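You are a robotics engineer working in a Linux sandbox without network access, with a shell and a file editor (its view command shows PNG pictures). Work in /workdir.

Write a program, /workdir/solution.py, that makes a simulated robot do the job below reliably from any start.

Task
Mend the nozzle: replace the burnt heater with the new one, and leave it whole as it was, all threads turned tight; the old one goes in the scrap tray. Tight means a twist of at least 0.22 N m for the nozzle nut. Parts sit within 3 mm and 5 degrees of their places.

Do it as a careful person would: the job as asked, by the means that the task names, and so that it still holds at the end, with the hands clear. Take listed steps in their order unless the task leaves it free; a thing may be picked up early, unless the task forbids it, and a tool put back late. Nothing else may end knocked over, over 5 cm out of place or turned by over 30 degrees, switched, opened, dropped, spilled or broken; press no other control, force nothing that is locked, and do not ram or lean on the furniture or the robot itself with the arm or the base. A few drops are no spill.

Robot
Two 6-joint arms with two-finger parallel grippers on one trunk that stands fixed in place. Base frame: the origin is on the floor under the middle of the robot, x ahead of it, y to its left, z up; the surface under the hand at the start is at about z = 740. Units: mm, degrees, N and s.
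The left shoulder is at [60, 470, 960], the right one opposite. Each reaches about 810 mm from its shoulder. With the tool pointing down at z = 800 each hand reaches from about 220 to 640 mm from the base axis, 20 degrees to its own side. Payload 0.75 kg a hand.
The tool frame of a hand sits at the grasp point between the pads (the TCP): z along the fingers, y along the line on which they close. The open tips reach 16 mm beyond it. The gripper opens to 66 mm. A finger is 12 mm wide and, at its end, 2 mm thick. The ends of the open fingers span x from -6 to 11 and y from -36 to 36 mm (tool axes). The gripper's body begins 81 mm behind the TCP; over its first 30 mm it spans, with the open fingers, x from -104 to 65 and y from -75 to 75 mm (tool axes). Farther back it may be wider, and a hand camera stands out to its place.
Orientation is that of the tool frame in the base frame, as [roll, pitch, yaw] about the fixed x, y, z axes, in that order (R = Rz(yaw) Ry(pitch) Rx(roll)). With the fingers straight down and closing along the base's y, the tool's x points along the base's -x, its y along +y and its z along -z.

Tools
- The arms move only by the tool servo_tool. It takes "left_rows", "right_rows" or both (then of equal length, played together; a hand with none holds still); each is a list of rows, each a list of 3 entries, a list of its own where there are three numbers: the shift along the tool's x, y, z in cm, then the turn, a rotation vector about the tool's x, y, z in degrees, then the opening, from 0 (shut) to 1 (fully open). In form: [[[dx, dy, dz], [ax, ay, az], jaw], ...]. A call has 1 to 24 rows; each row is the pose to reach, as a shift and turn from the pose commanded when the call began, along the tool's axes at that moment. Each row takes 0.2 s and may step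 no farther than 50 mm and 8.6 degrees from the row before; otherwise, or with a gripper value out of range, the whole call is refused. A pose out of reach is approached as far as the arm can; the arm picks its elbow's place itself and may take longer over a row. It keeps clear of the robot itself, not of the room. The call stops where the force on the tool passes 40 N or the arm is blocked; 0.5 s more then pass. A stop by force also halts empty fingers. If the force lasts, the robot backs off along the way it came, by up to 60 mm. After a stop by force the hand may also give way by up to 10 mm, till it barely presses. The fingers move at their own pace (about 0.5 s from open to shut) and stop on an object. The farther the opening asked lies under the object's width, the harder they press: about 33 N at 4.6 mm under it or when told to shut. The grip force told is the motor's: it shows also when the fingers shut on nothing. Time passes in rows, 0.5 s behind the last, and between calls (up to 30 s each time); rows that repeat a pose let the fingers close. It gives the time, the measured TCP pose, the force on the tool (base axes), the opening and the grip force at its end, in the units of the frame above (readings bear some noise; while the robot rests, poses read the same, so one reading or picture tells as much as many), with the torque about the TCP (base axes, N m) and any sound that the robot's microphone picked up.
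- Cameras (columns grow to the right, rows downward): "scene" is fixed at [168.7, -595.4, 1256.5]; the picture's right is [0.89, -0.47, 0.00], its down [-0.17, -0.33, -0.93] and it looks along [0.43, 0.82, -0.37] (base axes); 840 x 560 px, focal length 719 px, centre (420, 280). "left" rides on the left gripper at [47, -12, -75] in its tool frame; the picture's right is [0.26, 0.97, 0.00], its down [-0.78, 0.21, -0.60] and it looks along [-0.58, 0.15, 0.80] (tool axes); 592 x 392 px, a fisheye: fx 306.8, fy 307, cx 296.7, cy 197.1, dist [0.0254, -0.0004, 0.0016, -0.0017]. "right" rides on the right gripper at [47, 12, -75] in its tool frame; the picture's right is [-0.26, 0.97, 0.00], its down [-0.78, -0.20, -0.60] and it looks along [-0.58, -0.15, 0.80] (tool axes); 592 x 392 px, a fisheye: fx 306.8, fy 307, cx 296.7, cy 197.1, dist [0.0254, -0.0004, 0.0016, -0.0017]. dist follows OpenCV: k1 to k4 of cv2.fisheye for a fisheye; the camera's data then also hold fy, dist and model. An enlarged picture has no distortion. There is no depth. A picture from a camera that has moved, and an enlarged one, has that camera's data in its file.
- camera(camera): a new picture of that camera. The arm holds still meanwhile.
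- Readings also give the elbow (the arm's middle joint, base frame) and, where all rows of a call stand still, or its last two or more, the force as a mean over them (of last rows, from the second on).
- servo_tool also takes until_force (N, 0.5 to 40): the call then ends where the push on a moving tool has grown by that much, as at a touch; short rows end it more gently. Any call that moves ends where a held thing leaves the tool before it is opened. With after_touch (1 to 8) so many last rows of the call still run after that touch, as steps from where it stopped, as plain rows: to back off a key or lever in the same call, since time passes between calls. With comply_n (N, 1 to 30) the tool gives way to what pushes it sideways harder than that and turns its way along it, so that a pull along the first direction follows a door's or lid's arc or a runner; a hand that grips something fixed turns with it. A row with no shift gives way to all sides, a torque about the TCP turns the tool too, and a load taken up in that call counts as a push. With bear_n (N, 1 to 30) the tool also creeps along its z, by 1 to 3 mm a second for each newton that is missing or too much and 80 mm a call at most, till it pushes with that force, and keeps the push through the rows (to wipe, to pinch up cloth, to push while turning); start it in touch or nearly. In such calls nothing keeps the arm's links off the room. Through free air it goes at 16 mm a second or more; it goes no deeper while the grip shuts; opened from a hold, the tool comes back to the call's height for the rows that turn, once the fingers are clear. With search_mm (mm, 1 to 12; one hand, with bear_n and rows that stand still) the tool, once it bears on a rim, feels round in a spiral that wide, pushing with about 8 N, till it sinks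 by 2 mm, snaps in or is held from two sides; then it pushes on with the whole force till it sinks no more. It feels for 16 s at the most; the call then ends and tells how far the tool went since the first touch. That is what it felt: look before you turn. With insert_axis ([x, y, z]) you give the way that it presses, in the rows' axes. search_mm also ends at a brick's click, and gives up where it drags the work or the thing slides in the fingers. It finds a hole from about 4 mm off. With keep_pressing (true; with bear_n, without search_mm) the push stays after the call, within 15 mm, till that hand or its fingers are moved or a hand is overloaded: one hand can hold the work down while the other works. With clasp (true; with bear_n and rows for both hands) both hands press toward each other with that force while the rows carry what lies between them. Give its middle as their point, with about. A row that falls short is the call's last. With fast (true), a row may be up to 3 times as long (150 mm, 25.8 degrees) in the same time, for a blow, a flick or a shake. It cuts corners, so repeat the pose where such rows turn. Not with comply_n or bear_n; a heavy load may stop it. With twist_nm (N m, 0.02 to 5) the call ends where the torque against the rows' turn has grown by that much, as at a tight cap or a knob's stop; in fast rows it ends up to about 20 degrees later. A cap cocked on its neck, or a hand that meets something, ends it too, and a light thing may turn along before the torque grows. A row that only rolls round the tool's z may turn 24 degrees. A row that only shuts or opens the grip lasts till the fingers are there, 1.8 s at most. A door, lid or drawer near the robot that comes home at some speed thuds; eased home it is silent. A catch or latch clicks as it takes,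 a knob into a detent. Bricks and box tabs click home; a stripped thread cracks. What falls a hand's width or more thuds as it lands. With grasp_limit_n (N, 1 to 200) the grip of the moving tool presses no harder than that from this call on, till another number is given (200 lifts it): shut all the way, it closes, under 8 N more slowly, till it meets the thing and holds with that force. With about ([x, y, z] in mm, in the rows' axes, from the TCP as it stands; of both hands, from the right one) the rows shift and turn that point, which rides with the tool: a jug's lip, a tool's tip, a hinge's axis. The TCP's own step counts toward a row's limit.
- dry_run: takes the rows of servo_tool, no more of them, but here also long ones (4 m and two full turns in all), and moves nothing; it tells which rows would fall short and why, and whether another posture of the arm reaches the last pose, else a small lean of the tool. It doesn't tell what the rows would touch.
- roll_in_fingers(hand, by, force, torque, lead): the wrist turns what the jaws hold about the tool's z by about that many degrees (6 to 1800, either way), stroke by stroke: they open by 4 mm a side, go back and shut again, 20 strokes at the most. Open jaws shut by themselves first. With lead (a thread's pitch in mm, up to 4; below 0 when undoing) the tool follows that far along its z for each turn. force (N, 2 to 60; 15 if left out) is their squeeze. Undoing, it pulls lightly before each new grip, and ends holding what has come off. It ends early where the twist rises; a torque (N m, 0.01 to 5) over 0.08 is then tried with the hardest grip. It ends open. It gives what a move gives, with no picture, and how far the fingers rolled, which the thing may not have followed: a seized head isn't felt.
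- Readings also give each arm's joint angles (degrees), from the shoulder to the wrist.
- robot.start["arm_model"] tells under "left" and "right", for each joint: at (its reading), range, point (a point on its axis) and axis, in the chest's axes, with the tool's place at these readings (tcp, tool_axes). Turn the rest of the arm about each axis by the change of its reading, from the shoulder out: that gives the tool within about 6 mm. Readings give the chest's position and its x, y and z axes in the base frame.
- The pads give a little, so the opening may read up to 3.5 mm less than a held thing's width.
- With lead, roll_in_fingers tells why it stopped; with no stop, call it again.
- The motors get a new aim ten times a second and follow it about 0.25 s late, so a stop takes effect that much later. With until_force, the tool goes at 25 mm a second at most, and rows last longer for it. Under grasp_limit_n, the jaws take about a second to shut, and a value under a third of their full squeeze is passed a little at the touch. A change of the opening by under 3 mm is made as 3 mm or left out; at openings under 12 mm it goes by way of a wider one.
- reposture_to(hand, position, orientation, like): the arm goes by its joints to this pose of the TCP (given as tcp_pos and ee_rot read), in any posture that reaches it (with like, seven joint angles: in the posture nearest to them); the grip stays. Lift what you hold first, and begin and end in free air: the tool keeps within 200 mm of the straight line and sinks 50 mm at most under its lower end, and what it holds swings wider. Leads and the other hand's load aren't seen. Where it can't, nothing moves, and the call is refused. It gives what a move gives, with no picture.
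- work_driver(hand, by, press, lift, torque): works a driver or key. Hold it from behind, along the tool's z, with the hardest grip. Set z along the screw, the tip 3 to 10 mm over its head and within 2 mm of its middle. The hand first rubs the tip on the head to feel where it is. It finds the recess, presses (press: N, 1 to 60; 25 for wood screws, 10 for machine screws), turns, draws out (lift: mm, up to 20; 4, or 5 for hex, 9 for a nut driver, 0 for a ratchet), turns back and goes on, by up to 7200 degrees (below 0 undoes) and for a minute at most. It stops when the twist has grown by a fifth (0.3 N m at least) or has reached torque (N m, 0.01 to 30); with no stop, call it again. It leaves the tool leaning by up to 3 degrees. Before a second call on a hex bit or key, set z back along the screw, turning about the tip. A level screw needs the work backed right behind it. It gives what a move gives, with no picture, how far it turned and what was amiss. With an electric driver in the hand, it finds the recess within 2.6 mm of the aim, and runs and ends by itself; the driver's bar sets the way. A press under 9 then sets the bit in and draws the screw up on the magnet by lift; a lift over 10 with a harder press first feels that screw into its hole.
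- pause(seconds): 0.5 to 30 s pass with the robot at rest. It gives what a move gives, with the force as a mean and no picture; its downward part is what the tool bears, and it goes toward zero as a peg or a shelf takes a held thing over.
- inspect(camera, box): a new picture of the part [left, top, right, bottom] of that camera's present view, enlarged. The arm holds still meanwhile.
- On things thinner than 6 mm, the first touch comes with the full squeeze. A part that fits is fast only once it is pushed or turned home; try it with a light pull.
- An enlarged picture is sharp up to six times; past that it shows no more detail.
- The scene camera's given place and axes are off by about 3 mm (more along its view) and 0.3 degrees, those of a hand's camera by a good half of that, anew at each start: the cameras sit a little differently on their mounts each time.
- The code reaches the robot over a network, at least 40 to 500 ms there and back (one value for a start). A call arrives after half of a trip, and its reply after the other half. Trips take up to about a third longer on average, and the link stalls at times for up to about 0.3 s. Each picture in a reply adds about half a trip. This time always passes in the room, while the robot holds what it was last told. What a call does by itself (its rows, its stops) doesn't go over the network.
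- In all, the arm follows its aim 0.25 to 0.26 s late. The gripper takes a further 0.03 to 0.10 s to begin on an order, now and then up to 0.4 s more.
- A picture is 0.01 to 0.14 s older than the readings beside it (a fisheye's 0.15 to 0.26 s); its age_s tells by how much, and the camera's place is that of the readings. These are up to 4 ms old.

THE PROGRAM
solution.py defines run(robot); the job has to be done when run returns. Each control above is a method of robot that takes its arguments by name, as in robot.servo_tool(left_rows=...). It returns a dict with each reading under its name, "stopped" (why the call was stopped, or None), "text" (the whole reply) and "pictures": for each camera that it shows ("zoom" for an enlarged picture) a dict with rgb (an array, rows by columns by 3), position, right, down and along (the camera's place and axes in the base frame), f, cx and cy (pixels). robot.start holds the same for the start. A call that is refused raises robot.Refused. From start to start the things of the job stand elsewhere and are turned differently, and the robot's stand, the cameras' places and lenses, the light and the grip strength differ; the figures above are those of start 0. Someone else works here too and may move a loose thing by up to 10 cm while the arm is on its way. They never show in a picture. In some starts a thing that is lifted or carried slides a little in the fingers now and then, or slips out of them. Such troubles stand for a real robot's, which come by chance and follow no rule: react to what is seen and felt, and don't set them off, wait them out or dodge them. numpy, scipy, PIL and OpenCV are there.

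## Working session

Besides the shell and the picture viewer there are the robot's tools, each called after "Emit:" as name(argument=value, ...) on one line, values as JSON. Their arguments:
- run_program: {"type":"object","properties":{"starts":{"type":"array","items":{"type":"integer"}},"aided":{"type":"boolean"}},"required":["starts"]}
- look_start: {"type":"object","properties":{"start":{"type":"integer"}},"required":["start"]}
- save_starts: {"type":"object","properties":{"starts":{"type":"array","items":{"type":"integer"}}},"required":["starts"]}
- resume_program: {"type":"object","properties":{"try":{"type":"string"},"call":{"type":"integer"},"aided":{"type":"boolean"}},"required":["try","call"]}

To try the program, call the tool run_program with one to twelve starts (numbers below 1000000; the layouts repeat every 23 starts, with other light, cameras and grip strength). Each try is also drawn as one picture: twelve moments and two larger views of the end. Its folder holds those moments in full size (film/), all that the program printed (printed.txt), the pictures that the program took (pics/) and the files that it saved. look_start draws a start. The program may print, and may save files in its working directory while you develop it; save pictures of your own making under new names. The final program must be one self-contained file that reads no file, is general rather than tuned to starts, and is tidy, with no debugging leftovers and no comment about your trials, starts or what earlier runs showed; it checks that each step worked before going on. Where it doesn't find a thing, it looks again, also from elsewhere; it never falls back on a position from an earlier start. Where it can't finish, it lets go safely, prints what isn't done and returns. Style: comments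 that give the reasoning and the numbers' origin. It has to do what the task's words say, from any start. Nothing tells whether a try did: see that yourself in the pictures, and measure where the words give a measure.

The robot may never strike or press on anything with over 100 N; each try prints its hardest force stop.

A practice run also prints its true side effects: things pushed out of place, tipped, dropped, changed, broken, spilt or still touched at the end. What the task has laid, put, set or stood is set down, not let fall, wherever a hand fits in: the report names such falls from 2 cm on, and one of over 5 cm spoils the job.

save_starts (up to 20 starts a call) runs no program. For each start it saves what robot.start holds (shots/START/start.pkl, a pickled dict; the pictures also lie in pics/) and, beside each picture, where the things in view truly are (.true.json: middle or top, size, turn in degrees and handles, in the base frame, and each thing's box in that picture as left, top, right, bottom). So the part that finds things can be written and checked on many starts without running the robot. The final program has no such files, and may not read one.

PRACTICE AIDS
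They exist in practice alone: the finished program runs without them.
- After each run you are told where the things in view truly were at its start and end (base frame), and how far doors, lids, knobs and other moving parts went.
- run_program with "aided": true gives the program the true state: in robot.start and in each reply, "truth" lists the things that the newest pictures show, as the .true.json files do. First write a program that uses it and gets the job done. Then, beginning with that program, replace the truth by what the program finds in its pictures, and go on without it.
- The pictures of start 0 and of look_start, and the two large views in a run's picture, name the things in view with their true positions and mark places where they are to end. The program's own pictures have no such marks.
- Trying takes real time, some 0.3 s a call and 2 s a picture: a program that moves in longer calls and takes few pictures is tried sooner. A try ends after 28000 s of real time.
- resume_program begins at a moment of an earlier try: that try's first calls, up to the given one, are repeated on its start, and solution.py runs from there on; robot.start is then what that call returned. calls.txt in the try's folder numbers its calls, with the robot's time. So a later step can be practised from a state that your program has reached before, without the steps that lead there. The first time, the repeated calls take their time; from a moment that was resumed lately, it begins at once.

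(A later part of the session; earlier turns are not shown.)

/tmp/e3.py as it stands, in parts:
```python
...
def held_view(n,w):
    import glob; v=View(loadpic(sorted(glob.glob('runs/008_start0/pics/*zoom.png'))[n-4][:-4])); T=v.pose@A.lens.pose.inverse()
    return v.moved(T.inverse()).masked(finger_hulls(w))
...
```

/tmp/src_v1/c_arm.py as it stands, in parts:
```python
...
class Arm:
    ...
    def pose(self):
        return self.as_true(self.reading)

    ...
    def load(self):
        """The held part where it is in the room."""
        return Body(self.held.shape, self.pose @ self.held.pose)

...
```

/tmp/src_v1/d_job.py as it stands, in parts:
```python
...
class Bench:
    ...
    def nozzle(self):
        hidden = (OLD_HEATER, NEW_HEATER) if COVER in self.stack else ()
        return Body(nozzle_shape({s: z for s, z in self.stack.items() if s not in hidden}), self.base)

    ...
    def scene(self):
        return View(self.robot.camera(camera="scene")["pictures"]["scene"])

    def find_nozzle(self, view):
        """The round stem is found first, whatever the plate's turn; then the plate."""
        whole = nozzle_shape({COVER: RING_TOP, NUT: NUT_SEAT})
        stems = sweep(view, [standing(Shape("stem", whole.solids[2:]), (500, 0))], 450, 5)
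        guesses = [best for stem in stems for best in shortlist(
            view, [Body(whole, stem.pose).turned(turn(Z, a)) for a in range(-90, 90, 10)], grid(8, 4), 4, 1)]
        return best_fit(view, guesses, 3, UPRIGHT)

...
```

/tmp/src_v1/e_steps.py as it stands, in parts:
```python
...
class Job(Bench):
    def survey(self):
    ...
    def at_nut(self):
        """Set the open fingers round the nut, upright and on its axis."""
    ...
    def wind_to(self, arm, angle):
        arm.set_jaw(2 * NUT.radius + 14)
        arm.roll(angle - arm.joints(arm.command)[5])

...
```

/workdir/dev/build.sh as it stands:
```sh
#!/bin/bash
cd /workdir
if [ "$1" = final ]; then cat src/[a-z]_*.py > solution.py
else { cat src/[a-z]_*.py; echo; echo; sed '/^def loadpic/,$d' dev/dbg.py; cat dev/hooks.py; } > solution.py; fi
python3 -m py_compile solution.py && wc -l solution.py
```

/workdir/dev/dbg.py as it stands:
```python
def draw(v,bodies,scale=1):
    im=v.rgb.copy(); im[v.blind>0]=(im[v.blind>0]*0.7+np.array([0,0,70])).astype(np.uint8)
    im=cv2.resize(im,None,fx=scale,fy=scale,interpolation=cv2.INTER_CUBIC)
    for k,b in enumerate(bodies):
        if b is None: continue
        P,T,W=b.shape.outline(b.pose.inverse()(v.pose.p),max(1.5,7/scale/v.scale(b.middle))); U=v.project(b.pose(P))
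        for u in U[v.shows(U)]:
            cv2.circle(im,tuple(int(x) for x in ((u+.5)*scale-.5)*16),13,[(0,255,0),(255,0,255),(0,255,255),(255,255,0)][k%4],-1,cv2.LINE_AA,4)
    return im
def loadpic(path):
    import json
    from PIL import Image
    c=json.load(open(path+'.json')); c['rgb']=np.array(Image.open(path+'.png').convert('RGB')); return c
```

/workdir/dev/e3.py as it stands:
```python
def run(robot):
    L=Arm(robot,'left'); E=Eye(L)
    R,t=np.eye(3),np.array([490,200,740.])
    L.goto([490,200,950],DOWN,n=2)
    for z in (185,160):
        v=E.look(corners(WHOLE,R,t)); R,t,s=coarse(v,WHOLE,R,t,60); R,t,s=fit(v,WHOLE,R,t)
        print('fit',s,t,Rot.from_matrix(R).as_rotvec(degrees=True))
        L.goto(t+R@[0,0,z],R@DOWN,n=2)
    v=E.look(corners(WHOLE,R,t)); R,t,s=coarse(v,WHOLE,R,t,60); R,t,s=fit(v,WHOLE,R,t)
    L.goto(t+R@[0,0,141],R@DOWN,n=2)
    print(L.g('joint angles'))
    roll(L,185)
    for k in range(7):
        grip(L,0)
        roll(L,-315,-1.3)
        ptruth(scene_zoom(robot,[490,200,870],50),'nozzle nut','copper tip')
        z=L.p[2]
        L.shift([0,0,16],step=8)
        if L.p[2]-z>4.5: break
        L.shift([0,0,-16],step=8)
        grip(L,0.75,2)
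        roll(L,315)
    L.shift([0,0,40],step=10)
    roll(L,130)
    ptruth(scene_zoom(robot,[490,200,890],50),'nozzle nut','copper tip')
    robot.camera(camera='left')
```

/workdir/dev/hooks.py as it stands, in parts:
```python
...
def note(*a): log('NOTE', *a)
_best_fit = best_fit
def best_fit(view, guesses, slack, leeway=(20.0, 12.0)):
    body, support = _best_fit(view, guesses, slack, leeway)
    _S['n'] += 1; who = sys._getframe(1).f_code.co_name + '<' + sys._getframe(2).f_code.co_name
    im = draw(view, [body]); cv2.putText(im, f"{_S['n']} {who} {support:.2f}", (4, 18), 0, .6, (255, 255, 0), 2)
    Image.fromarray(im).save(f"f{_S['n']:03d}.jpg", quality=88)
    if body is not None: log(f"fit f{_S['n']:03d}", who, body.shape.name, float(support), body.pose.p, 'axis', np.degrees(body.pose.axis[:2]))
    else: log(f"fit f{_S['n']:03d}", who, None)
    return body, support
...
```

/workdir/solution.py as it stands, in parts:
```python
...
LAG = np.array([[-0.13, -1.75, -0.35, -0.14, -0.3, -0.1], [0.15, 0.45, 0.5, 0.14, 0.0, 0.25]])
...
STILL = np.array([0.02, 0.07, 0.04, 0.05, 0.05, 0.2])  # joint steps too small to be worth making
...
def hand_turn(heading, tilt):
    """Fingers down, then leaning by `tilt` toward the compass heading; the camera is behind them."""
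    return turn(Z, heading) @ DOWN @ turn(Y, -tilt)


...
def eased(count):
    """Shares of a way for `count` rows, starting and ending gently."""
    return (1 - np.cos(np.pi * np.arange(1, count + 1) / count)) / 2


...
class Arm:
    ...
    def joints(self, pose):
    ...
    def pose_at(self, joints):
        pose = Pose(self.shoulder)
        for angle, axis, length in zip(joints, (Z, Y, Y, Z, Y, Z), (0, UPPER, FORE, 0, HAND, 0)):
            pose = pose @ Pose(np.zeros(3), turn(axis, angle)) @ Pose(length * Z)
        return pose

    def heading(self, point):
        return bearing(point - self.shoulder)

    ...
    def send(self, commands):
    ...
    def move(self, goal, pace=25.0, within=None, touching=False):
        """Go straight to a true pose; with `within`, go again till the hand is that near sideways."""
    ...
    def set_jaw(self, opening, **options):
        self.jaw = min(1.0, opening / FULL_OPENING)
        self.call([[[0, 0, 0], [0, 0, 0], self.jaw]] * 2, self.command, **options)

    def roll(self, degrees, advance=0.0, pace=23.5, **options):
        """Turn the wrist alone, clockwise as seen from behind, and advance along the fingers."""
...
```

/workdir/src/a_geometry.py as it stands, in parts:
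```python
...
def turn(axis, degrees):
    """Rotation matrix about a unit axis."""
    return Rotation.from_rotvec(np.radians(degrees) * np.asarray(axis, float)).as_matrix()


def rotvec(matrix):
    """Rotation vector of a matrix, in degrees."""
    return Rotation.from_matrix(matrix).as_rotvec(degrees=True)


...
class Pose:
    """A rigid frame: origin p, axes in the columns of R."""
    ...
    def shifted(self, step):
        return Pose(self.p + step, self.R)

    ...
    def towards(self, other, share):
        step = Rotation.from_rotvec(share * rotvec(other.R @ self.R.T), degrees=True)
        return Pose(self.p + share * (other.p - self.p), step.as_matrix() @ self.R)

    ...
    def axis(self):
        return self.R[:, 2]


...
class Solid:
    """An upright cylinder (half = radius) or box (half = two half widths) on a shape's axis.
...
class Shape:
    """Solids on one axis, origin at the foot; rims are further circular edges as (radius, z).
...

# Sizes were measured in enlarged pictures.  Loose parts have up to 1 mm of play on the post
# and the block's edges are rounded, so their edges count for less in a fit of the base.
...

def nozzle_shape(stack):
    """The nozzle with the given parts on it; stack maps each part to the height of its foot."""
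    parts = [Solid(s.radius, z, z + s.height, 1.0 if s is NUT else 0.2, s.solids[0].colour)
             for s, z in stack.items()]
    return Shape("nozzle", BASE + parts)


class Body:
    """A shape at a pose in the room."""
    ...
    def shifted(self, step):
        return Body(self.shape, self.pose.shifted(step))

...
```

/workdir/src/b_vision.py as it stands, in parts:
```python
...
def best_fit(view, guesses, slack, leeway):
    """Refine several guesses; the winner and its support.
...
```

```bash
cd /workdir && export OMP_NUM_THREADS=1 OPENBLAS_NUM_THREADS=1 && cat >> dev/bundle.py <<'EOF'
pickle.dump([(it['n'],it['body'].shape.name,it['body'].pose.p,it['body'].pose.R) for it in items],open('/tmp/bundle.pkl','wb'))
EOF
python3 dev/bundle.py >/dev/null; cat > /tmp/e6.py <<'EOF'
exec(open('/tmp/e3.py').read().split('ims=[]')[0])
B=pickle.load(open('/tmp/bundle.pkl','rb'))
C={'new heater':[Shape('',[Solid(15.15,.5,61.6)],[(14.9,62),(12.3,62),(11.3,61)],12.3),Shape('',[Solid(15.15,.5,62)],[(12.3,62),(11.3,61)],12.3),Shape('',[Solid(15.2,.5,61.7)],[(12.3,62),(11.3,60.8)],12.3),Shape('',[Solid(15.2,.5,61.5)],[(14.8,62),(12.3,62),(11.3,60.8)],12.3)],
'cover tube':[Shape('',[Solid(19.1,.3,67)],[(11.2,67),(19.1,63.7)],0),Shape('',[Solid(19.1,.3,66.8)],[(19,67),(11.2,67),(19.1,63.7),(19.1,64.2)],0),Shape('',[Solid(19.1,.3,66.9)],[(11.2,67),(11.6,67),(19.1,63.7),(19.1,64.2)],0),Shape('',[Solid(19.1,.3,66.9)],[(11.3,67),(19.1,63.7),(19.1,64.2)],0)],
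'nozzle nut':[Shape('',[Solid(17.1,.3,24.7)],[(16.8,25),(5.8,25),(17.1,21.7),(17.1,22.2)],0),Shape('',[Solid(17.1,.3,24.7)],[(5.8,25),(17.1,21.7),(17.1,22.2)],0),Shape('',[Solid(17.1,.3,24.7)],[(16.8,25),(5.8,25),(5.5,24.7),(17.1,21.7),(17.1,22.2)],5.8)]}
C['burnt heater']=C['new heater']
for n,name,p,Rm in B:
    if name=='nozzle': continue
    v=held_view(n,{'cover tube':37.7,'nozzle nut':33.2}.get(name,29.7)); o=[]
    for S in C[name]:
        b,s=best_fit(v,[Body(S,Pose(p,Rm))],1.2,(5.,5.)); o.append(f"{s:.2f} {(b.pose.p-p)[[0,2]]} {np.degrees(b.pose.axis[0]-Rm[0,2]):.2f}")
    print(n,name[:5],' | '.join(o))
EOF
python3 /tmp/e6.py
```

```text
21 new h 0.74 [ 0.2  -0.53] 0.33 | 0.71 [-0.12  0.2 ] -0.07 | 0.76 [ 0.1  -0.52] 0.40 | 0.73 [ 0.13 -0.58] 0.40
25 new h 0.75 [-0.02 -0.15] 0.20 | 0.74 [-0.1  0.2] -0.09 | 0.77 [-0.15 -0.12] 0.29 | 0.74 [-0.04 -0.3 ] 0.30
17 burnt 0.77 [-0.13  0.03] 0.08 | 0.77 [-0.11  0.2 ] -0.16 | 0.78 [-0.17 -0.07] 0.21 | 0.74 [-0.17 -0.1 ] 0.24
18 burnt 0.76 [-0.12  0.02] 0.08 | 0.80 [-0.1  0.2] -0.16 | 0.75 [-0.1   0.01] -0.28 | 0.74 [-0.17 -0.09] 0.25
13 cover 0.73 [-0.04 -0.01] 0.05 | 0.66 [ 0.05 -0.34] 0.17 | 0.59 [ 0.1  -0.33] 0.11 | 0.65 [ 0.1  -0.31] 0.10
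14 cover 0.77 [-0.04  0.02] 0.02 | 0.66 [-0.05 -0.15] 0.11 | 0.62 [-0.04 -0.05] 0.01 | 0.68 [-0.04 -0.04] 0.01
30 cover 0.77 [-0.04  0.02] 0.01 | 0.67 [-0.05 -0.16] 0.10 | 0.62 [-0.04 -0.05] 0.01 | 0.69 [-0.04 -0.04] 0.00
34 cover 0.76 [-0.07 -0.  ] 0.09 | 0.68 [-0.08 -0.19] 0.19 | 0.60 [-0.06 -0.09] 0.09 | 0.67 [-0.06 -0.09] 0.09
9 nozzl 0.66 [ 0.07 -0.09] 0.15 | 0.64 [ 0.04 -0.09] 0.26 | 0.69 [ 0.24 -0.39] 0.18
10 nozzl 0.69 [ 0.04 -0.02] 0.06 | 0.67 [ 0.03 -0.07] 0.28 | 0.71 [ 0.05 -0.04] 0.08
39 nozzl 0.67 [ 0.06 -0.06] 0.04 | 0.65 [ 0.04 -0.1 ] 0.24 | 0.68 [ 0.05 -0.04] 0.05
40 nozzl 0.67 [ 0.04 -0.02] 0.07 | 0.65 [ 0.03 -0.08] 0.24 | 0.68 [ 0.05 -0.04] 0.08
```

```bash
cd /workdir && export OMP_NUM_THREADS=1 OPENBLAS_NUM_THREADS=1 && python3 - <<'EOF'
p='src/a_geometry.py'; s=open(p).read()
a=s.index('# Sizes were measured'); b=s.index('def nozzle_shape')
s=s[:a]+'''# Sizes are those at which the edges show in enlarged pictures, chamfers and windings included.
HEATER_RIMS = [(12.3, 62), (11.3, 61), (12.3, 0)]
NEW_HEATER = Shape("new heater", [Solid(15.15, 0.5, 62, colour="brass")], HEATER_RIMS, 12.3)
OLD_HEATER = Shape("burnt heater", [Solid(15.15, 0.5, 62, colour="dark")], HEATER_RIMS, 12.3)
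COVER = Shape("cover tube", [Solid(19.1, 0.3, 67, colour="steel")], [(11.2, 67), (19.1, 63.7), (16, 0)])
NUT = Shape("nozzle nut", [Solid(17.1, 0.3, 24.7, colour="dark")], [(16.8, 25), (5.8, 25), (17.1, 22), (10.2, 0)])
TRAY = Shape("scrap tray", [Solid((60, 80), 0, 35, colour="red")])

# Heights on the nozzle, above the table.
RING_TOP, POST_TOP, THREAD_TOP, COLLAR_TOP, TIP_TOP = 52.0, 117.0, 131.5, 140.0, 155.0
NUT_SEAT = RING_TOP + COVER.height
PITCH, THREAD_TURNS = 1.5, 4.0
NUT_FREE = NUT_SEAT + PITCH * THREAD_TURNS
# Plate, block, neck, ring, post, thread and the tip's collar and cone.  The ring has some play
# and the thread shows many edges, so they count for less in a fit.
BASE = [Solid((44.65, 69.7), 0.5, 11.5, colour="dark"), Solid((29.5, 33.9), 11.5, 29.5, 0.5), Solid(25, 29.5, 42, 0.5),
        Solid(22.1, 42, RING_TOP, 0.3), Solid(11, RING_TOP, POST_TOP - 1.5),
        Solid(9.8, POST_TOP - 1.5, THREAD_TOP, 0.3), Solid(8.5, THREAD_TOP, COLLAR_TOP - 0.3),
        Solid(5, COLLAR_TOP - 0.3, 144, 0.2), Solid(2.5, 144, TIP_TOP - 2, 0.0)]


'''+s[b:]
open(p,'w').write(s)
EOF
cat > dev/e7.py <<'EOF'


np.set_printoptions(precision=2, suppress=True, linewidth=200)
def follow2(self, aims, trim):
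    at = self.joints(self.reading)
    lag, commands = self.joints(self.command.shifted(-self.trim)) - at, []
    self.trim = trim.copy()
    for aim in aims:
        moving = np.abs(aim - at) > STILL
        lag = np.where(moving, LAG[(aim > at).astype(int), range(6)], lag)
        if not commands: commands.append(at + lag)
        at = np.where(moving, aim, at)
        commands.append(at + lag)
    self.send([self.pose_at(j).shifted(trim) for j in commands + commands[-1:]])
def line(arm, a, b, shares): return [arm.aim(a.towards(b, s)) for s in shares]
def run(robot):
    job = Job(robot); out = open('log.txt', 'w')
    view = job.scene(); nozzle, _ = job.find_nozzle(view); base = nozzle.pose.p
    arm = min(job.arms, key=lambda a: np.linalg.norm(a.shoulder - base)); arm.trim = np.zeros(3)
    h = arm.heading(base); w = turn(Z, h)
    home = Pose(base + w @ [0, 0, 195], hand_turn(h, 15))
    follow2(arm, line(arm, arm.pose, home, eased(16)), np.zeros(3))
    rng = np.random.default_rng(1)
    for name in 'ABCDEF':
        res = []
        for k in range(6):
            goal = home.shifted(rng.uniform(-2, 2, 3)); trim = np.zeros(3); row = []
            follow2(arm, line(arm, arm.pose, goal.shifted(22 * Z + rng.uniform(-2, 2, 3)), eased(4)), trim)
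            for it in range(4):
                a = arm.pose
                if it == 0: aims = line(arm, a, goal, eased(5) if name == 'A' else np.arange(1, 7) / 6)
                elif name == 'A': aims = line(arm, a, goal, [1])
                else:
                    off = dict(B=[0, 0, 6], C=[0, 1.5, 6], D=[-1.5, 1.5, 6], E=[1.5, 1.5, 6], F=[0, 0, 9])[name]
                    up = goal.shifted(w @ off); aims = line(arm, a, up, [1, 1]) + line(arm, up, goal, [.5, 1] if name != 'F' else [1/3, 2/3, 1])
                follow2(arm, aims, trim)
                miss = goal.p - arm.pose.p; row.append(np.r_[w.T @ miss, w.T @ rotvec(goal.R @ arm.pose.R.T)]); trim = trim + 0.6 * miss
            res.append(row); print(name, k, *[r[:3] for r in row], row[-1][3:], file=out)
        res = np.array(res); print(name, 'rms by iteration', *np.sqrt((res ** 2).mean(0))[:, :3], 'mean0', res[:, 0].mean(0), file=out); out.flush()
EOF
cat src/[a-z]_*.py dev/e7.py > solution.py
```

```text
(no output)
```

Emit:
run_program(starts=[0,5], aided=true)

```text
start 0: the program ran to its end; ended at 335 s after 182 calls; force stops 0; side effects: none; picture: runs/010_start0/film.png
truly, at the start (base frame, mm): insulating ring middle [490.0, 200.0, 787.0], turned -90.0 degrees; new heater middle [617.0, 241.0, 771.0], turned 145.0 degrees; cover tube middle [490.0, 200.0, 825.0], turned -90.0 degrees; copper tip middle [490.0, 200.0, 877.0], turned -90.0 degrees; nozzle nut middle [490.0, 200.0, 872.0], turned -90.0 degrees; scrap top [560.0, -40.0, 744.0], turned -90.0 degrees; geared core middle [360.0, 580.0, 780.0], turned -81.0 degrees; scrap tray middle [560.0, -40.0, 757.0], turned -90.0 degrees; tip holder middle [570.0, 570.0, 751.0], turned -90.0 degrees
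truly, at the end (base frame, mm): insulating ring middle [490.0, 200.0, 787.0], turned -90.0 degrees; new heater middle [617.0, 241.0, 771.0], turned 145.0 degrees; cover tube middle [490.0, 200.0, 825.0], turned -90.0 degrees; copper tip middle [490.0, 200.0, 877.0], turned -90.0 degrees; nozzle nut middle [490.0, 200.0, 872.0], turned -90.0 degrees; scrap top [560.0, -40.0, 744.0], turned -90.0 degrees; leaflet middle [772.0, 193.0, 873.0], turned -92.0 degrees; scrap tray middle [560.0, -40.0, 757.0], turned -90.0 degrees; tip holder middle [570.0, 570.0, 751.0], turned -90.0 degrees; geared core middle [360.0, 580.0, 780.0], turned -81.0 degrees

start 5: the program ran to its end; ended at 337 s after 182 calls; force stops 0; side effects: none; picture: runs/010_start5/film.png
truly, at the start (base frame, mm): insulating ring middle [490.0, 100.0, 787.0], turned -90.0 degrees; new heater middle [456.0, 222.0, 771.0], turned 58.0 degrees; cover tube middle [490.0, 100.0, 825.0], turned -90.0 degrees; copper tip middle [490.0, 100.0, 877.0], turned -90.0 degrees; nozzle nut middle [490.0, 100.0, 872.0], turned -90.0 degrees; scrap top [560.0, -140.0, 744.0], turned -90.0 degrees; scrap tray middle [560.0, -140.0, 757.0], turned -90.0 degrees
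truly, at the end (base frame, mm): insulating ring middle [490.0, 100.0, 787.0], turned -90.0 degrees; new heater middle [456.0, 222.0, 771.0], turned 58.0 degrees; cover tube middle [490.0, 100.0, 825.0], turned -90.0 degrees; copper tip middle [490.0, 100.0, 877.0], turned -90.0 degrees; nozzle nut middle [490.0, 100.0, 872.0], turned -90.0 degrees; scrap top [560.0, -140.0, 744.0], turned -90.0 degrees; scrap tray middle [560.0, -140.0, 757.0], turned -90.0 degrees; leaflet middle [888.0, 79.0, 873.0], turned -92.0 degrees; tip holder middle [570.0, 470.0, 751.0], turned -90.0 degrees; geared core middle [360.0, 480.0, 780.0], turned -81.0 degrees
```

```bash
cd /workdir && cat runs/010_start0/log.txt; grep rms runs/010_start5/log.txt
```

```text
A 0 [-0.37  0.2   0.31] [-0.4   0.07  0.91] [-0.05 -0.3  -2.29] [-0.3  -0.46 -0.09] [-0.19  0.1  -0.02]
A 1 [ 0.08  0.17 -1.06] [0.13 0.09 0.14] [ 0.55 -0.01  1.54] [-0.18 -0.35  0.94] [-0.19  0.    0.28]
A 2 [ 0.03 -0.67 -0.65] [0.4  0.63 1.05] [-0.17  0.03 -2.25] [-0.08 -0.5   1.45] [-0.1 -0.1  0.3]
A 3 [-0.38 -0.22  0.34] [ 0.64 -0.53 -2.26] [ 0.28 -0.52  2.14] [-0.66 -0.51 -0.76] [-0.1 -0.1  0.2]
A 4 [-0.15 -0.14  0.  ] [ 0.   -0.39  0.1 ] [ 0.11 -0.56  0.  ] [ 0.25 -0.59 -0.1 ] [-0.29 -0.1  -0.25]
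A 5 [ 0.41 -0.06  0.43] [-0.06  0.12  0.83] [ 0.15 -0.22 -1.17] [-0.48 -0.15 -0.37] [-0.    0.2  -0.07]
A rms by iteration [0.28 0.31 0.57] [0.35 0.38 1.14] [0.27 0.35 1.76] [0.38 0.45 0.79] mean0 [-0.06 -0.12 -0.1  -0.14  0.    0.02]
B 0 [-0.2  -0.62 -0.43] [ 1.01 -0.1   0.97] [ 0.08 -0.68 -0.83] [-0.82 -0.18 -0.73] [-0.19 -0.1   0.28]
B 1 [-0.79 -0.96 -0.  ] [ 0.52 -0.61 -0.3 ] [0.98 0.74 0.5 ] [-0.9   0.16 -0.4 ] [-0.   -0.   -0.07]
B 2 [0.21 0.3  0.37] [-0.46 -0.7  -1.23] [1.09 0.03 1.87] [-0.49  0.1  -2.13] [-0.1  0.2  0.3]
B 3 [-0.28  0.29  0.46] [0.6  0.01 0.46] [ 0.27 -0.78 -0.14] [-0.78 -0.61  0.16] [-0.19  0.   -0.02]
B 4 [ 0.25 -1.26  0.42] [-0.77  0.57  0.22] [ 0.25 -0.32 -0.28] [ 0.2  -0.23  0.02] [-0.    0.1  -0.47]
B 5 [-0.37 -0.32 -0.34] [-0.74 -0.31  1.06] [ 0.59 -0.55  0.16] [ 0.4  -1.37 -0.54] [-0.    0.1  -0.17]
B rms by iteration [0.41 0.73 0.37] [0.71 0.47 0.81] [0.66 0.58 0.87] [0.65 0.63 0.96] mean0 [-0.2  -0.43  0.08 -0.13  0.05  0.09]
C 0 [-0.13  0.46  0.2 ] [-0.75 -1.58 -0.2 ] [ 0.48  0.6  -0.1 ] [ 0.18 -0.05  0.9 ] [-0.29  0.    0.25]
C 1 [ 1.11 -0.36  1.98] [-0.38 -1.17 -0.22] [-0.53  0.39 -1.82] [1.18 0.86 0.98] [-0.19  0.1  -0.02]
C 2 [ 0.34 -0.59 -0.56] [-1.09 -0.19  0.44] [ 1.78 -1.58  1.84] [-0.33  0.29  0.54] [-0.19  0.2  -0.12]
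C 3 [ 0.56  0.45 -0.78] [-0.19 -2.5  -0.78] [0.37 0.56 1.32] [-0.78 -0.04  1.32] [-0.19 -0.1   0.18]
C 4 [-0.32 -1.62  0.06] [0.02 0.48 0.06] [1.26 1.14 1.46] [-0.06 -0.51 -1.04] [-0.19  0.    0.18]
C 5 [ 0.47 -1.48 -0.02] [-0.78  1.28  0.88] [-0.15 -1.04 -0.22] [ 0.28 -0.42 -0.32] [-0.1 -0.  -0.2]
C rms by iteration [0.58 0.97 0.9 ] [0.65 1.41 0.53] [0.95 0.98 1.33] [0.61 0.46 0.91] mean0 [ 0.34 -0.52  0.15 -0.1  -0.05 -0.03]
D 0 [-0.31  0.56  0.16] [ 0.97 -1.12  0.06] [ 0.92 -1.03 -0.34] [ 0.03 -0.17  1.06] [-0.1 -0.  -0.1]
D 1 [ 0.09  0.5  -0.06] [-0.71 -1.05 -0.16] [ 1.15 -1.19  2.94] [-0.55 -0.36 -1.46] [-0.19  0.1  -0.22]
D 2 [-0.65 -0.85  1.04] [ 0.1  -0.73 -0.26] [0.25 1.48 0.04] [-0.24 -0.95  1.84] [-0.19  0.1   0.18]
D 3 [ 0.37 -0.62  0.77] [ 0.54 -0.51 -0.13] [ 0.2  -0.72  0.17] [0.15 1.25 0.07] [-0.1  0.1 -0.2]
D 4 [ 0.44 -2.71  0.5 ] [-0.07  0.74  0.3 ] [ 0.1   0.85 -0.2 ] [0.22 0.1  0.7 ] [-0.19  0.1   0.18]
D 5 [ 0.99 -0.25 -0.05] [-0.28 -1.98  0.95] [ 0.53 -1.59  0.65] [ 0.27 -0.22  0.15] [-0.1 -0.1 -0.1]
D rms by iteration [0.55 1.23 0.57] [0.55 1.13 0.43] [0.65 1.19 1.24] [0.29 0.67 1.09] mean0 [ 0.15 -0.56  0.39 -0.21 -0.03  0.07]
E 0 [ 0.27 -0.29 -0.08] [ 0.53 -1.08  1.92] [ 0.35 -0.6  -4.98] [-0.7   0.51  2.42] [-0.29 -0.2   0.15]
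E 1 [-0.34 -0.95 -0.28] [ 0.71 -0.18  1.72] [ 0.22 -0.72 -4.38] [-0.46  0.39  2.22] [-0.19  0.    0.18]
E 2 [ 0.3  -0.48  0.36] [ 0.19 -0.31 -2.24] [0.24 0.19 1.46] [ 0.18 -0.67 -3.24] [-0.39  0.4  -0.18]
E 3 [-0.01 -0.08  0.02] [ 0.22 -0.64 -4.08] [-0.38 -1.37  2.02] [ 0.45  1.27 -2.98] [-0.39  0.4  -0.08]
E 4 [0.7  0.11 1.37] [-0.92 -1.26 -4.93] [-0.56 -0.33  1.47] [ 0.11 -0.26 -1.23] [-0.29  0.4  -0.15]
E 5 [ 0.3 -0.9  0.2] [-0.27 -0.19  0.1 ] [ 0.16 -0.87 -4.2 ] [-0.5  -0.57  2.9 ] [-0.29  0.1   0.05]
E rms by iteration [0.38 0.58 0.6 ] [0.55 0.74 2.96] [0.34 0.78 3.42] [0.45 0.69 2.58] mean0 [ 0.2  -0.43  0.27 -0.24  0.    0.18]
F 0 [-0.23  0.26  0.67] [ 0.05 -1.69  0.47] [ 0.27  0.21 -0.13] [0.08 0.33 1.27] [ 0.1   0.   -0.15]
F 1 [ 0.41 -1.14  1.03] [-0.21  1.18 -0.87] [-0.1  -0.51 -0.37] [0.37 1.19 1.33] [-0.19 -0.   -0.12]
F 2 [ 0.08 -0.88  0.14] [-0.51  0.63 -0.06] [-0.04 -0.13 -0.16] [-0.52 -0.67  0.54] [-0.19  0.    0.08]
F 3 [-0.1  -0.11 -0.01] [-0.45 -0.68  0.79] [ 0.49 -0.1  -0.31] [ 0.5  -0.68  0.19] [-0.19  0.2  -0.12]
F 4 [-0.64 -0.88  1.04] [0.35 1.51 0.74] [-0.23 -0.97 -1.16] [ 0.98  1.43 -0.46] [-0.1  0.1  0.1]
F 5 [ 0.32 -1.55  0.5 ] [-0.35  3.11 -0.  ] [ 0.09 -0.99 -0.1 ] [-0.09  0.43  0.1 ] [-0.29 -0.1   0.25]
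F rms by iteration [0.35 0.94 0.69] [0.35 1.69 0.6 ] [0.25 0.61 0.52] [0.52 0.88 0.81] mean0 [-0.03 -0.72  0.56 -0.21  0.02  0.07]
A rms by iteration [0.41 1.01 2.74] [0.96 0.72 3.06] [0.91 0.38 1.6 ] [0.61 0.36 0.88] mean0 [-0.03 -0.26 -0.78  0.05 -0.02 -0.02]
B rms by iteration [0.31 0.73 2.26] [0.8  0.95 2.14] [0.61 0.99 1.96] [0.66 0.62 1.6 ] mean0 [ 0.06  0.42 -0.56  0.11 -0.1   0.18]
C rms by iteration [0.29 0.56 1.02] [0.54 0.62 1.16] [0.7  0.81 1.75] [0.8  0.66 1.76] mean0 [ 0.1   0.14  0.89  0.08 -0.37  0.02]
D rms by iteration [0.27 0.75 1.08] [0.98 1.07 2.07] [1.   1.02 1.25] [0.4  1.08 1.92] mean0 [-0.12  0.28  0.87  0.03 -0.33  0.02]
E rms by iteration [0.55 0.35 3.13] [0.9  0.85 2.76] [0.72 0.85 1.22] [0.53 0.59 1.21] mean0 [-0.17 -0.    0.26  0.11 -0.13 -0.07]
F rms by iteration [0.28 0.45 1.68] [0.67 0.56 1.48] [0.51 1.98 1.3 ] [0.74 2.19 1.61] mean0 [ 0.09 -0.07  1.59  0.03 -0.2   0.11]
```

```bash
cd /workdir && for r in 004_start0 005_start0 006_start0 007_start0 009_start0; do echo "== $r"; ls runs/$r | tr '\n' ' '; echo; grep -ih -m14 -E "twist|torque|tz" runs/$r/printed.txt runs/$r/log.txt 2>/dev/null | cut -c1-420; done; tail -50 runs/008_start0/log.txt | grep -E "NOTE|STOP" | cut -c1-330 | head -40
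```

```text
== 004_start0
calls.txt film film.png pics printed.txt solution.py 
== 005_start0
calls.txt film film.png pics printed.txt solution.py 
== 006_start0
calls.txt film film.png pics printed.txt solution.py 
== 007_start0
calls.txt film film.png log.pkl pics printed.txt solution.py 
== 009_start0
calls.txt film film.png log.pkl pics printed.txt solution.py 
[329s #203] NOTE stroke 1 [ -8.18  -3.42 137.54] 32.30 -0.00 -98.59 stopped in row 6 (left hand): the torque grew by the amount asked; the commanded pose is now the measured one
[334s #207] NOTE tighten -0.03 -18.08 -17.50
[335s #208] NOTE tighten -0.06 -15.91 -15.00
[335s #209] NOTE tighten -0.05 -13.39 -12.50
[336s #210] NOTE tighten -0.03 -10.93 -10.00
[337s #211] NOTE tighten -0.06 -8.42 -7.50
[338s #212] NOTE tighten -0.07 -5.80 -5.00
[339s #213] NOTE tighten -0.05 -3.26 -2.50
[339s #214] NOTE tighten -0.05 -0.74 0.00
[340s #215] NOTE tighten 0.02 1.82 2.50
[341s #216] NOTE tighten -0.08 4.06 5.00
[342s #217] NOTE tighten -0.05 6.60 7.50
[342s #218] NOTE tighten -0.03 9.12 10.00
[343s #219] NOTE tighten -0.05 11.49 12.50
[344s #220] NOTE tighten -0.05 14.12 15.00
[345s #221] NOTE tighten -0.02 16.66 17.50
[346s #222] NOTE tighten -0.06 19.23 20.00
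[346s #223] NOTE tighten -0.03 21.93 22.50
[347s #224] NOTE tighten -0.06 23.85 25.00
[348s #225] NOTE tighten -0.06 26.69 27.50
[349s #226] NOTE tighten -0.03 29.08 30.00
[350s #227] NOTE tighten -0.03 31.72 32.50
[350s #228] NOTE tighten -0.07 34.30 35.00
[351s #229] NOTE tighten -0.05 36.78 37.50
[352s #230] NOTE tighten -0.09 39.36 40.00
[353s #231] NOTE tighten -0.06 41.66 42.50
[354s #232] NOTE tighten -0.09 44.34 45.00
[354s #233] NOTE tighten -0.03 46.68 47.50
[355s #234] NOTE tighten -0.04 49.07 50.00
[356s #235] NOTE tighten -0.04 51.70 52.50
[357s #236] NOTE tighten -0.10 54.25 55.00
[362s #242] NOTE sits [ -1.08   0.3  125.13] 0.73
```

```bash
cd /workdir && for r in 004_start0 005_start0 006_start0; do echo "== $r"; cut -c1-260 runs/$r/printed.txt | head -40; done; sed -n 1,60p dev/e3.py | cut -c1-200
```

```text
== 004_start0
 t 2.2 p [487.6 201.8 949.6] rot [179.7  -0.1 180. ] F [-6.1  4.6 -0.8] T [-0.03 -0.01 -0.02] op 66.0 gf 0.1 stop None []
 t 3.2 p [490.8 198.8 950.7] rot [-179.8    0.2  180. ] F [-5.8  3.2 -1.4] T [-0.04 -0.1   0.  ] op 66.0 gf 0.0 stop None []
fit 0.5706588730534546 [489.01 196.63 738.18] [-1.05  0.19  2.78]
 t 4.4 p [490.7 197.8 928.2] rot [-178.9    0.2 -177.8] F [ 0.8 -0.6  1.3] T [ 0.11  0.1  -0.03] op 66.0 gf 0.1 stop None []
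 t 5.4 p [490.2 200.  922.1] rot [-178.7   -0.1 -177.2] F [ 1.9 -1.7  1.9] T [ 0.07  0.1  -0.01] op 66.0 gf 0.0 stop None []
fit 0.5591157919275491 [488.37 197.65 738.11] [-0.95  0.32  3.17]
 t 6.6 p [489.6 200.6 899.6] rot [-179.    -0.5 -176.6] F [ 1.8 -0.1  2.1] T [ 0.05  0.08 -0.01] op 66.0 gf 0.1 stop None []
 t 7.5 p [489.9 200.5 897.9] rot [-179.    -0.5 -176.6] F [ 1.6 -1.1  1.8] T [ 0.06  0.09 -0.01] op 66.0 gf 0.0 stop None []
fit 0.6248903940470923 [488.31 197.9  739.17] [-0.98  0.52  2.98]
 t 8.8 p [490.3 200.3 878.9] rot [-179.    -0.5 -176.8] F [ 1.7 -0.9  1.1] T [ 0.06  0.12 -0.03] op 66.0 gf 0.1 stop None []
 t 9.8 p [489.6 200.7 876.5] rot [-179.1   -0.6 -176.8] F [ 1.7 -1.4  1.7] T [0.04 0.08 0.  ] op 66.0 gf 0.0 stop None []
   truth nozzle nut [490.0, 200.0, 872.0] [34.0, 34.0, 25.0] yaw -90.0 tilt 0
 t 73.4 p [490.9 198.3 888. ] rot [179.3   0.4 -48. ] F [ 1.3 -0.2  0.6] T [ 0.06  0.08 -0.02] op 66.0 gf 0.1 stop None []
clock: 73.4
 : [[1.0, 0.0, 0.0], [0.0, 1.0, 0.0], [0.0, 0.0, 1.0]]
fingers rolled: -481.0
strokes: 5
   truth copper tip [490.0, 200.0, 877.0] [17.0, 17.0, 36.0] yaw -90.0 tilt 0
   truth nozzle nut [490.0, 200.0, 874.0] [34.0, 34.0, 25.0] yaw 25.0 tilt 0
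 t 137.1 p [488.2 203.3 891.2] rot [178.6   0.9 -59. ] F [0.8 0.2 0.2] T [-0.01  0.04  0.  ] op 65.7 gf 0.0 stop None []
clock: 137.1
 : [[1.0, 0.0, 0.0], [0.0, 1.0, 0.0], [0.0, 0.0, 1.0]]
fingers rolled: -530.0
strokes: 4
   truth copper tip [490.0, 200.0, 877.0] [17.0, 17.0, 36.0] yaw -90.0 tilt 0
   truth nozzle nut [490.0, 200.0, 876.0] [34.0, 34.0, 25.0] yaw -167.0 tilt 0
 t 215.0 p [488.9 195.5 875. ] rot [ 178.8   -1.4 -103.3] F [ 0.8 -1.4  0.8] T [-0.05 -0.14 -0.04] op 32.7 gf 21.7 stop the grip shut on nothing []
clock: 215.0
 : [[1.0, 0.0, 0.0], [0.0, 1.0, 0.0], [0.0, 0.0, 1.0]]
fingers rolled: -317.0
strokes: 3
stopped: the grip shut on nothing
   truth copper tip [490.0, 200.0, 877.0] [17.0, 17.0, 36.0] yaw -90.0 tilt 0
   truth nozzle nut [490.0, 200.0, 876.0] [34.0, 34.0, 25.0] yaw 14.0 tilt 0
 t 216.8 p [487.4 193.6 890.9] rot [ 177.5   -1.1 -103.7] F [  6.3  -8.2 -21. ] T [-0.43 -0.57 -0.05] op 31.4 gf 32.9 stop None []
   truth copper tip [490.0, 200.0, 877.0] [17.0, 17.0, 36.0] yaw -90.0 tilt 0
   truth nozzle nut [490.0, 200.0, 876.0] [34.0, 34.0, 25.0] yaw 18.0 tilt 0
== 005_start0
 t 2.2 p [487.6 201.8 949.6] rot [179.7  -0.1 180. ] F [-6.1  4.6 -0.8] T [-0.03 -0.01 -0.02] op 66.0 gf 0.1 stop None []
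 t 3.2 p [490.8 198.8 950.7] rot [-179.8    0.2  180. ] F [-5.8  3.2 -1.4] T [-0.04 -0.1   0.  ] op 66.0 gf 0.0 stop None []
fit 0.5706588730534546 [489.01 196.63 738.18] [-1.05  0.19  2.78]
 t 4.4 p [490.7 197.8 928.2] rot [-178.9    0.2 -177.8] F [ 0.8 -0.6  1.3] T [ 0.11  0.1  -0.03] op 66.0 gf 0.1 stop None []
 t 5.4 p [490.2 200.  922.1] rot [-178.7   -0.1 -177.2] F [ 1.9 -1.7  1.9] T [ 0.07  0.1  -0.01] op 66.0 gf 0.0 stop None []
fit 0.5591157919275491 [488.37 197.65 738.11] [-0.95  0.32  3.17]
 t 6.6 p [489.6 200.6 899.6] rot [-179.    -0.5 -176.6] F [ 1.8 -0.1  2.1] T [ 0.05  0.08 -0.01] op 66.0 gf 0.1 stop None []
 t 7.5 p [489.9 200.5 897.9] rot [-179.    -0.5 -176.6] F [ 1.6 -1.1  1.8] T [ 0.06  0.09 -0.01] op 66.0 gf 0.0 stop None []
 t 8.8 p [490.3 200.3 880.7] rot [-179.    -0.5 -176.8] F [ 1.7 -0.9  1.1] T [ 0.06  0.12 -0.03] op 66.0 gf 0.1 stop None []
 t 9.7 p [489.6 200.7 878.6] rot [-179.1   -0.6 -176.8] F [ 1.7 -1.3  1.7] T [0.04 0.08 0.  ] op 66.0 gf 0.0 stop None []
[31.6 35.2  0.  72.7  1.2 72.1 34.4]
roll t 11.9 p [489.  201.  877.2] rot [179.3   0.5  -1.5] F [ 1.4 -0.1  1.3] T [0.01 0.   0.  ] op 66.0 gf 0.2 stop None []
   q [  31.8   35.2    0.    73.     0.8   71.9 -150. ]
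grip t 13.5 p [489.3 200.5 877.4] rot [179.2   0.4  -2. ] F [-0.8 -0.1  1.8] T [-0.27 -0.11 -0.03] op 33.0 gf 33.2 stop None []
roll t 16.9 p [489.4 201.2 878.1] rot [179.2  -0.3 -47.9] F [-0.1  0.3  7.3] T [-0.15  0.1   0.  ] op 33.0 gf 33.1 stop None []
   q [ 31.7  35.1   0.   73.    1.   71.7 163.5]
   truth copper tip [490.0, 200.0, 877.0] [17.0, 17.0, 36.0] yaw -90.0 tilt 0
   truth nozzle nut [490.0, 200.0, 873.0] [34.0, 34.0, 25.0] yaw -135.0 tilt 0
 t 18.2 p [487.2 203.  879. ] rot [179.1   0.6 -47.2] F [  2.2  -1.5 -16.3] T [-0.14 -0.18 -0.07] op 32.3 gf 30.4 stop None []
 t 19.4 p [487.8 202.8 878.6] rot [179.1   0.5 -47.2] F [-1.5  2.6  7.6] T [-0.04  0.35 -0.04] op 32.3 gf 30.6 stop None []
grip t 20.6 p [489.  201.4 877.2] rot [179.3  -0.1 -47.1] F [ 2.2 -2.2  1.5] T [-0.02  0.1   0.  ] op 49.5 gf 0.1 stop None []
roll t 24.0 p [488.  201.8 876.6] rot [179.5   0.6  -1.5] F [ 0.4 -0.2  0.9] T [ 0.05  0.1  -0.02] op 49.5 gf 0.0 stop None []
   q [  31.8   35.2    0.    73.2    0.8   71.9 -150. ]
grip t 25.6 p [487.9 200.6 876.4] rot [179.4   0.6  -2.1] F [-2.   1.7  0.8] T [-0.12  0.02 -0.05] op 33.3 gf 33.4 stop None []
roll t 29.0 p [488.8 201.8 877.8] rot [179.    0.  -47.8] F [-4.2  1.   4.2] T [-0.17 -0.1  -0.06] op 33.3 gf 33.3 stop None []
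   q [ 31.7  35.2   0.   72.9   1.   72.1 163.5]
   truth copper tip [490.0, 200.0, 877.0] [17.0, 17.0, 36.0] yaw -90.0 tilt 0
   truth nozzle nut [490.0, 200.0, 874.0] [34.0, 34.0, 25.0] yaw -174.0 tilt 0
 t 30.3 p [487.9 202.  879.1] rot [178.8   0.9 -47. ] F [  0.7  -2.4 -17. ] T [-0.12 -0.21  0.04] op 33.3 gf 32.8 stop None []
 t 31.5 p [488.4 202.1 878.8] rot [178.9   0.8 -47. ] F [ 0.1  1.1 11.2] T [ 0.08  0.25 -0.01] op 33.0 gf 33.6 stop None []
grip t 32.7 p [489.6 201.6 877.7] rot [179.    0.4 -46.9] F [ 1.6 -1.7  1.7] T [0.   0.05 0.02] op 49.2 gf 0.1 stop None []
roll t 36.1 p [489.3 201.5 876.3] rot [179.6   0.9  -1.2] F [ 3.4 -1.   1.5] T [0.03 0.14 0.02] op 49.2 gf 0.0 stop None []
   q [  31.7   35.6    0.    72.6    0.8   72.3 -149.8]
grip t 37.7 p [488.6 200.5 875.6] rot [179.5   0.8  -2. ] F [ 0.4 -0.1  0.3] T [-0.28 -0.1   0.03] op 32.7 gf 32.6 stop None []
roll t 41.2 p [489.4 200.6 876.4] rot [179.1   0.  -47.8] F [ 1.7 -1.9  2.1] T [-0.15 -0.05 -0.06] op 32.3 gf 33.1 stop None []
   q [ 31.8  35.5   0.   72.7   0.9  72.  163.7]
   truth copper tip [490.0, 200.0, 877.0] [17.0, 17.0, 36.0] yaw -90.0 tilt 0
   truth nozzle nut [490.0, 200.0, 875.0] [34.0, 34.0, 25.0] yaw 143.0 tilt 0
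 t 42.5 p [488.3 201.6 878.1] rot [179.1   0.6 -47.3] F [  6.9  -2.5 -19.8] T [-0.22 -0.23 -0.04] op 32.3 gf 33.0 stop None []
 t 43.7 p [489.2 201.6 877.6] rot [179.1   0.4 -47.3] F [2.8 0.2 7.4] T [-0.04  0.32 -0.06] op 32.3 gf 33.0 stop None []
== 006_start0
 t 72.6 p [404.2 330.4 925.6] rot [-178.3    0.3 -177.7] F [ 4.1 -2.2 -0.9] T [ 0.11  0.09 -0.06] op 33.0 gf 33.4 stop None []
 t 74.4 p [405.6 328.  791.3] rot [-178.1    1.3 -177.1] F [1.6 0.4 0.4] T [ 0.08  0.09 -0.03] op 33.0 gf 33.6 stop None []
 t 76.9 p [405.6 327.8 757.2] rot [-178.     1.3 -176.9] F [-2.1  0.8  5.1] T [ 0.12 -0.07 -0.01] op 33.3 gf 33.1 stop stopped in row 10 (left hand): the force on the tool changed by as much as was asked; the commanded pose now lies on the row's line, as far a
grip t 78.5 p [405.4 325.3 757.7] rot [-177.8    1.3 -176.9] F [ 0.5 -2.4  1.8] T [0.04 0.01 0.03] op 65.7 gf 0.1 stop None []
 t 80.5 p [401.  327.8 928.1] rot [-178.5   -0.1 -176.8] F [-0.6  0.  -3. ] T [-0.06 -0.09  0.  ] op 66.0 gf 0.1 stop None []
 t 82.7 p [490.6 202.4 943.9] rot [-179.5   36.2  151.1] F [-3.8  2.9  0.4] T [ 0.09  0.09 -0.03] op 66.0 gf 0.1 stop None []
 t 83.7 p [492.4 199.1 931.7] rot [-178.8   35.8  151.7] F [-0.9 -0.3  1. ] T [ 0.11  0.07 -0.02] op 66.0 gf 0.0 stop None []
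fit 0.44961253371103854 [487.38 195.87 739.01] [-1.98  1.04  2.92]
 t 85.2 p [490.9 197.6 891.1] rot [-177.2   35.5  152. ] F [ 0.6 -1.5  2.4] T [0.12 0.12 0.  ] op 66.0 gf 0.1 stop None []
 t 86.2 p [490.1 201.2 888.2] rot [-177.2   35.1  152.3] F [1.3 0.  1.6] T [0.05 0.09 0.  ] op 66.0 gf 0.0 stop None []
fit 0.46923776356708985 [488.38 198.42 739.14] [-1.78  1.19  3.08]
 t 87.6 p [489.8 203.1 842.3] rot [-177.3   34.6  152.6] F [ 1.1 -0.9  2. ] T [ 0.09  0.13 -0.05] op 66.0 gf 0.2 stop None []
 t 88.6 p [490.5 203.  842.2] rot [-177.3   35.   152.7] F [ 1.4 -1.1  1.8] T [0.03 0.08 0.01] op 66.0 gf 0.0 stop None []
grip t 90.6 p [490.4 203.2 841.8] rot [-177.3   35.   152.6] F [-1.6  0.9  4.5] T [0.06 0.07 0.06] op 37.6 gf 33.9 stop None []
   truth cover tube [489.0, 199.0, 826.0] [38.0, 38.0, 67.0] yaw -156.0 tilt 0
 t 93.0 p [487.5 205.5 880.9] rot [-177.5   32.9  152.3] F [ 4.3 -3.7 -6.6] T [-0.11 -0.21  0.01] op 37.6 gf 32.5 stop None []
   truth cover tube [488.0, 202.0, 865.0] [38.0, 38.0, 67.0] yaw -159.0 tilt 6
   truth copper tip [490.0, 200.0, 877.0] [17.0, 17.0, 36.0] yaw -91.0 tilt 0
   truth burnt heater [490.0, 200.0, 823.0] [30.0, 30.0, 62.0] yaw -68.0 tilt 0
 t 95.3 p [486.8 210.  936.5] rot [-177.6   32.1  152.4] F [ 0.3  0.6 -4.4] T [-0.06 -0.08  0.  ] op 37.6 gf 32.6 stop None []
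   truth cover tube [487.0, 208.0, 921.0] [38.0, 38.0, 67.0] yaw -159.0 tilt 7
   truth copper tip [490.0, 200.0, 877.0] [17.0, 17.0, 36.0] yaw -91.0 tilt 0
   truth burnt heater [490.0, 200.0, 823.0] [30.0, 30.0, 62.0] yaw -69.0 tilt 0
 t 97.9 p [453.8 398.3 966.5] rot [-176.2   35.   175.1] F [ 3.7 -1.9 -1.7] T [ 0.02 -0.08 -0.03] op 37.6 gf 32.2 stop None []
 t 99.9 p [453.4 399.4 821.6] rot [-177.5   35.7  174.2] F [ 0.1 -0.8  0.2] T [ 0.05  0.1  -0.02] op 37.6 gf 32.2 stop None []
 t 102.4 p [456.2 399.3 791.6] rot [-177.5   36.5  174.6] F [1.9 0.  0.9] T [-0.06 -0.17 -0.05] op 37.3 gf 31.9 stop stopped in row 9 (left hand): the force on the tool changed by as much as was asked; the commanded pose now lies on the row's line, as far alon
   truth insulating ring [490.0, 200.0, 787.0] [44.0, 44.0, 10.0] yaw -90.0 tilt 0
   truth new heater [617.0, 241.0, 771.0] [30.0, 30.0, 62.0] yaw 145.0 tilt 0
   truth cover tube [458.0, 394.0, 775.0] [38.0, 38.0, 67.0] yaw -139.0 tilt 6
   truth copper tip [490.0, 200.0, 877.0] [17.0, 17.0, 36.0] yaw -91.0 tilt 0
   truth nozzle nut [409.0, 320.0, 753.0] [34.0, 34.0, 25.0] yaw -65.0 tilt 0
   truth burnt heater [490.0, 200.0, 823.0] [30.0, 30.0, 62.0] yaw -69.0 tilt 0
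   truth scrap None [154.0, 114.0] yaw -90.0 tilt None
   truth geared core [360.0, 580.0, 780.0] [39.0, 40.0, 80.0] yaw -81.0 tilt 0
   truth tip holder [570.0, 570.0, 751.0] [60.0, 50.0, 22.0] yaw -90.0 tilt 0
   truth leaflet [772.0, 193.0, 873.0] [420.0, 193.0, 265.0] yaw -92.0 tilt 0
   truth scrap tray [560.0, -40.0, 757.0] [160.0, 120.0, 35.0] yaw -90.0 tilt 0
grip t 104.1 p [454.  399.  790.1] rot [-177.5   35.7  174.5] F [-0.2 -0.3 -1.7] T [-0.01 -0.1   0.04] op 66.0 gf 0.0 stop None []
 t 106.3 p [450.4 400.1 962.5] rot [-177.4   34.7  174.4] F [ 0.2  0.9 -2.7] T [-0.01 -0.1   0.02] op 66.0 gf 0.1 stop None []
 t 108.5 p [496.4 208.5 939.5] rot [-178.4   36.   152.4] F [-4.2  2.7 -0.9] T [-0.04 -0.11  0.  ] op 66.0 gf 0.1 stop None []
def run(robot):
    L=Arm(robot,'left'); E=Eye(L)
    R,t=np.eye(3),np.array([490,200,740.])
    L.goto([490,200,950],DOWN,n=2)
    for z in (185,160):
        v=E.look(corners(WHOLE,R,t)); R,t,s=coarse(v,WHOLE,R,t,60); R,t,s=fit(v,WHOLE,R,t)
        print('fit',s,t,Rot.from_matrix(R).as_rotvec(degrees=True))
        L.goto(t+R@[0,0,z],R@DOWN,n=2)
    v=E.look(corners(WHOLE,R,t)); R,t,s=coarse(v,WHOLE,R,t,60); R,t,s=fit(v,WHOLE,R,t)
    L.goto(t+R@[0,0,141],R@DOWN,n=2)
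    print(L.g('joint angles'))
    roll(L,185)
    for k in range(7):
        grip(L,0)
        roll(L,-315,-1.3)
        ptruth(scene_zoom(robot,[490,200,870],50),'nozzle nut','copper tip')
        z=L.p[2]
        L.shift([0,0,16],step=8)
        if L.p[2]-z>4.5: break
        L.shift([0,0,-16],step=8)
        grip(L,0.75,2)
        roll(L,315)
    L.shift([0,0,40],step=10)
    roll(L,130)
    ptruth(scene_zoom(robot,[490,200,890],50),'nozzle nut','copper tip')
    robot.camera(camera='left')
```

```bash
cd /workdir && cat > dev/e8.py <<'EOF'


def _run(robot):
    job = Job(robot); job.survey(); arm = job.at_nut()
    def tell(tag):
        r = robot.servo_tool(**{arm.side + '_rows': [[[0, 0, 0], [0, 0, 0], arm.jaw]] * 2}); t = arm.twist; arm.note(r)
        note(tag, 'twist', t, arm.twist, 'q', arm.joints(arm.reading)[5], 'cmd', arm.joints(arm.command)[5], 'op', arm.opening, r[arm.side + '_gripper_force'], arm.pose.p - job.base.p, r[arm.side + '_ft_force'])
    def truth():
        r = robot.camera(camera=arm.side); note([(t['name'], t.get('centre'), t.get('yaw')) for t in r['truth']['things'] if 'nut' in t['name']] if isinstance(r['truth'], dict) else [(t['name'], t.get('centre'), t.get('yaw')) for t in r['truth'] if 'nut' in t['name']])
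    def loosen(n):
        arm.set_jaw(0, grasp_limit_n=200); tell('grip')
        for k in range(n): arm.roll(-1.5); tell('loosen')
        truth()
    job.wind_to(arm, 150); loosen(14)
    arm.roll(-279, -1.2); truth()
    for force in (8, 8, 12):
        job.wind_to(arm, -150); arm.set_jaw(0, grasp_limit_n=force); tell('light')
        for k in range(4): arm.roll(50, 0.2); tell('run')
        truth()
    job.wind_to(arm, -60); arm.set_jaw(0, grasp_limit_n=200); tell('grip')
    for k in range(40):
        arm.roll(2); tell('tighten')
        if k % 8 == 7: truth()
    job.wind_to(arm, 60); loosen(20)
    job.wind_to(arm, 0); arm.move(arm.pose.shifted(50 * Z))
EOF
sed -i 's/^def best_fit(view, guesses, slack, leeway=(20.0, 12.0)):/def best_fit(view, guesses, slack, leeway):/' dev/hooks.py; dev/build.sh; cat dev/e8.py >> solution.py
```

```text
1207 solution.py
```

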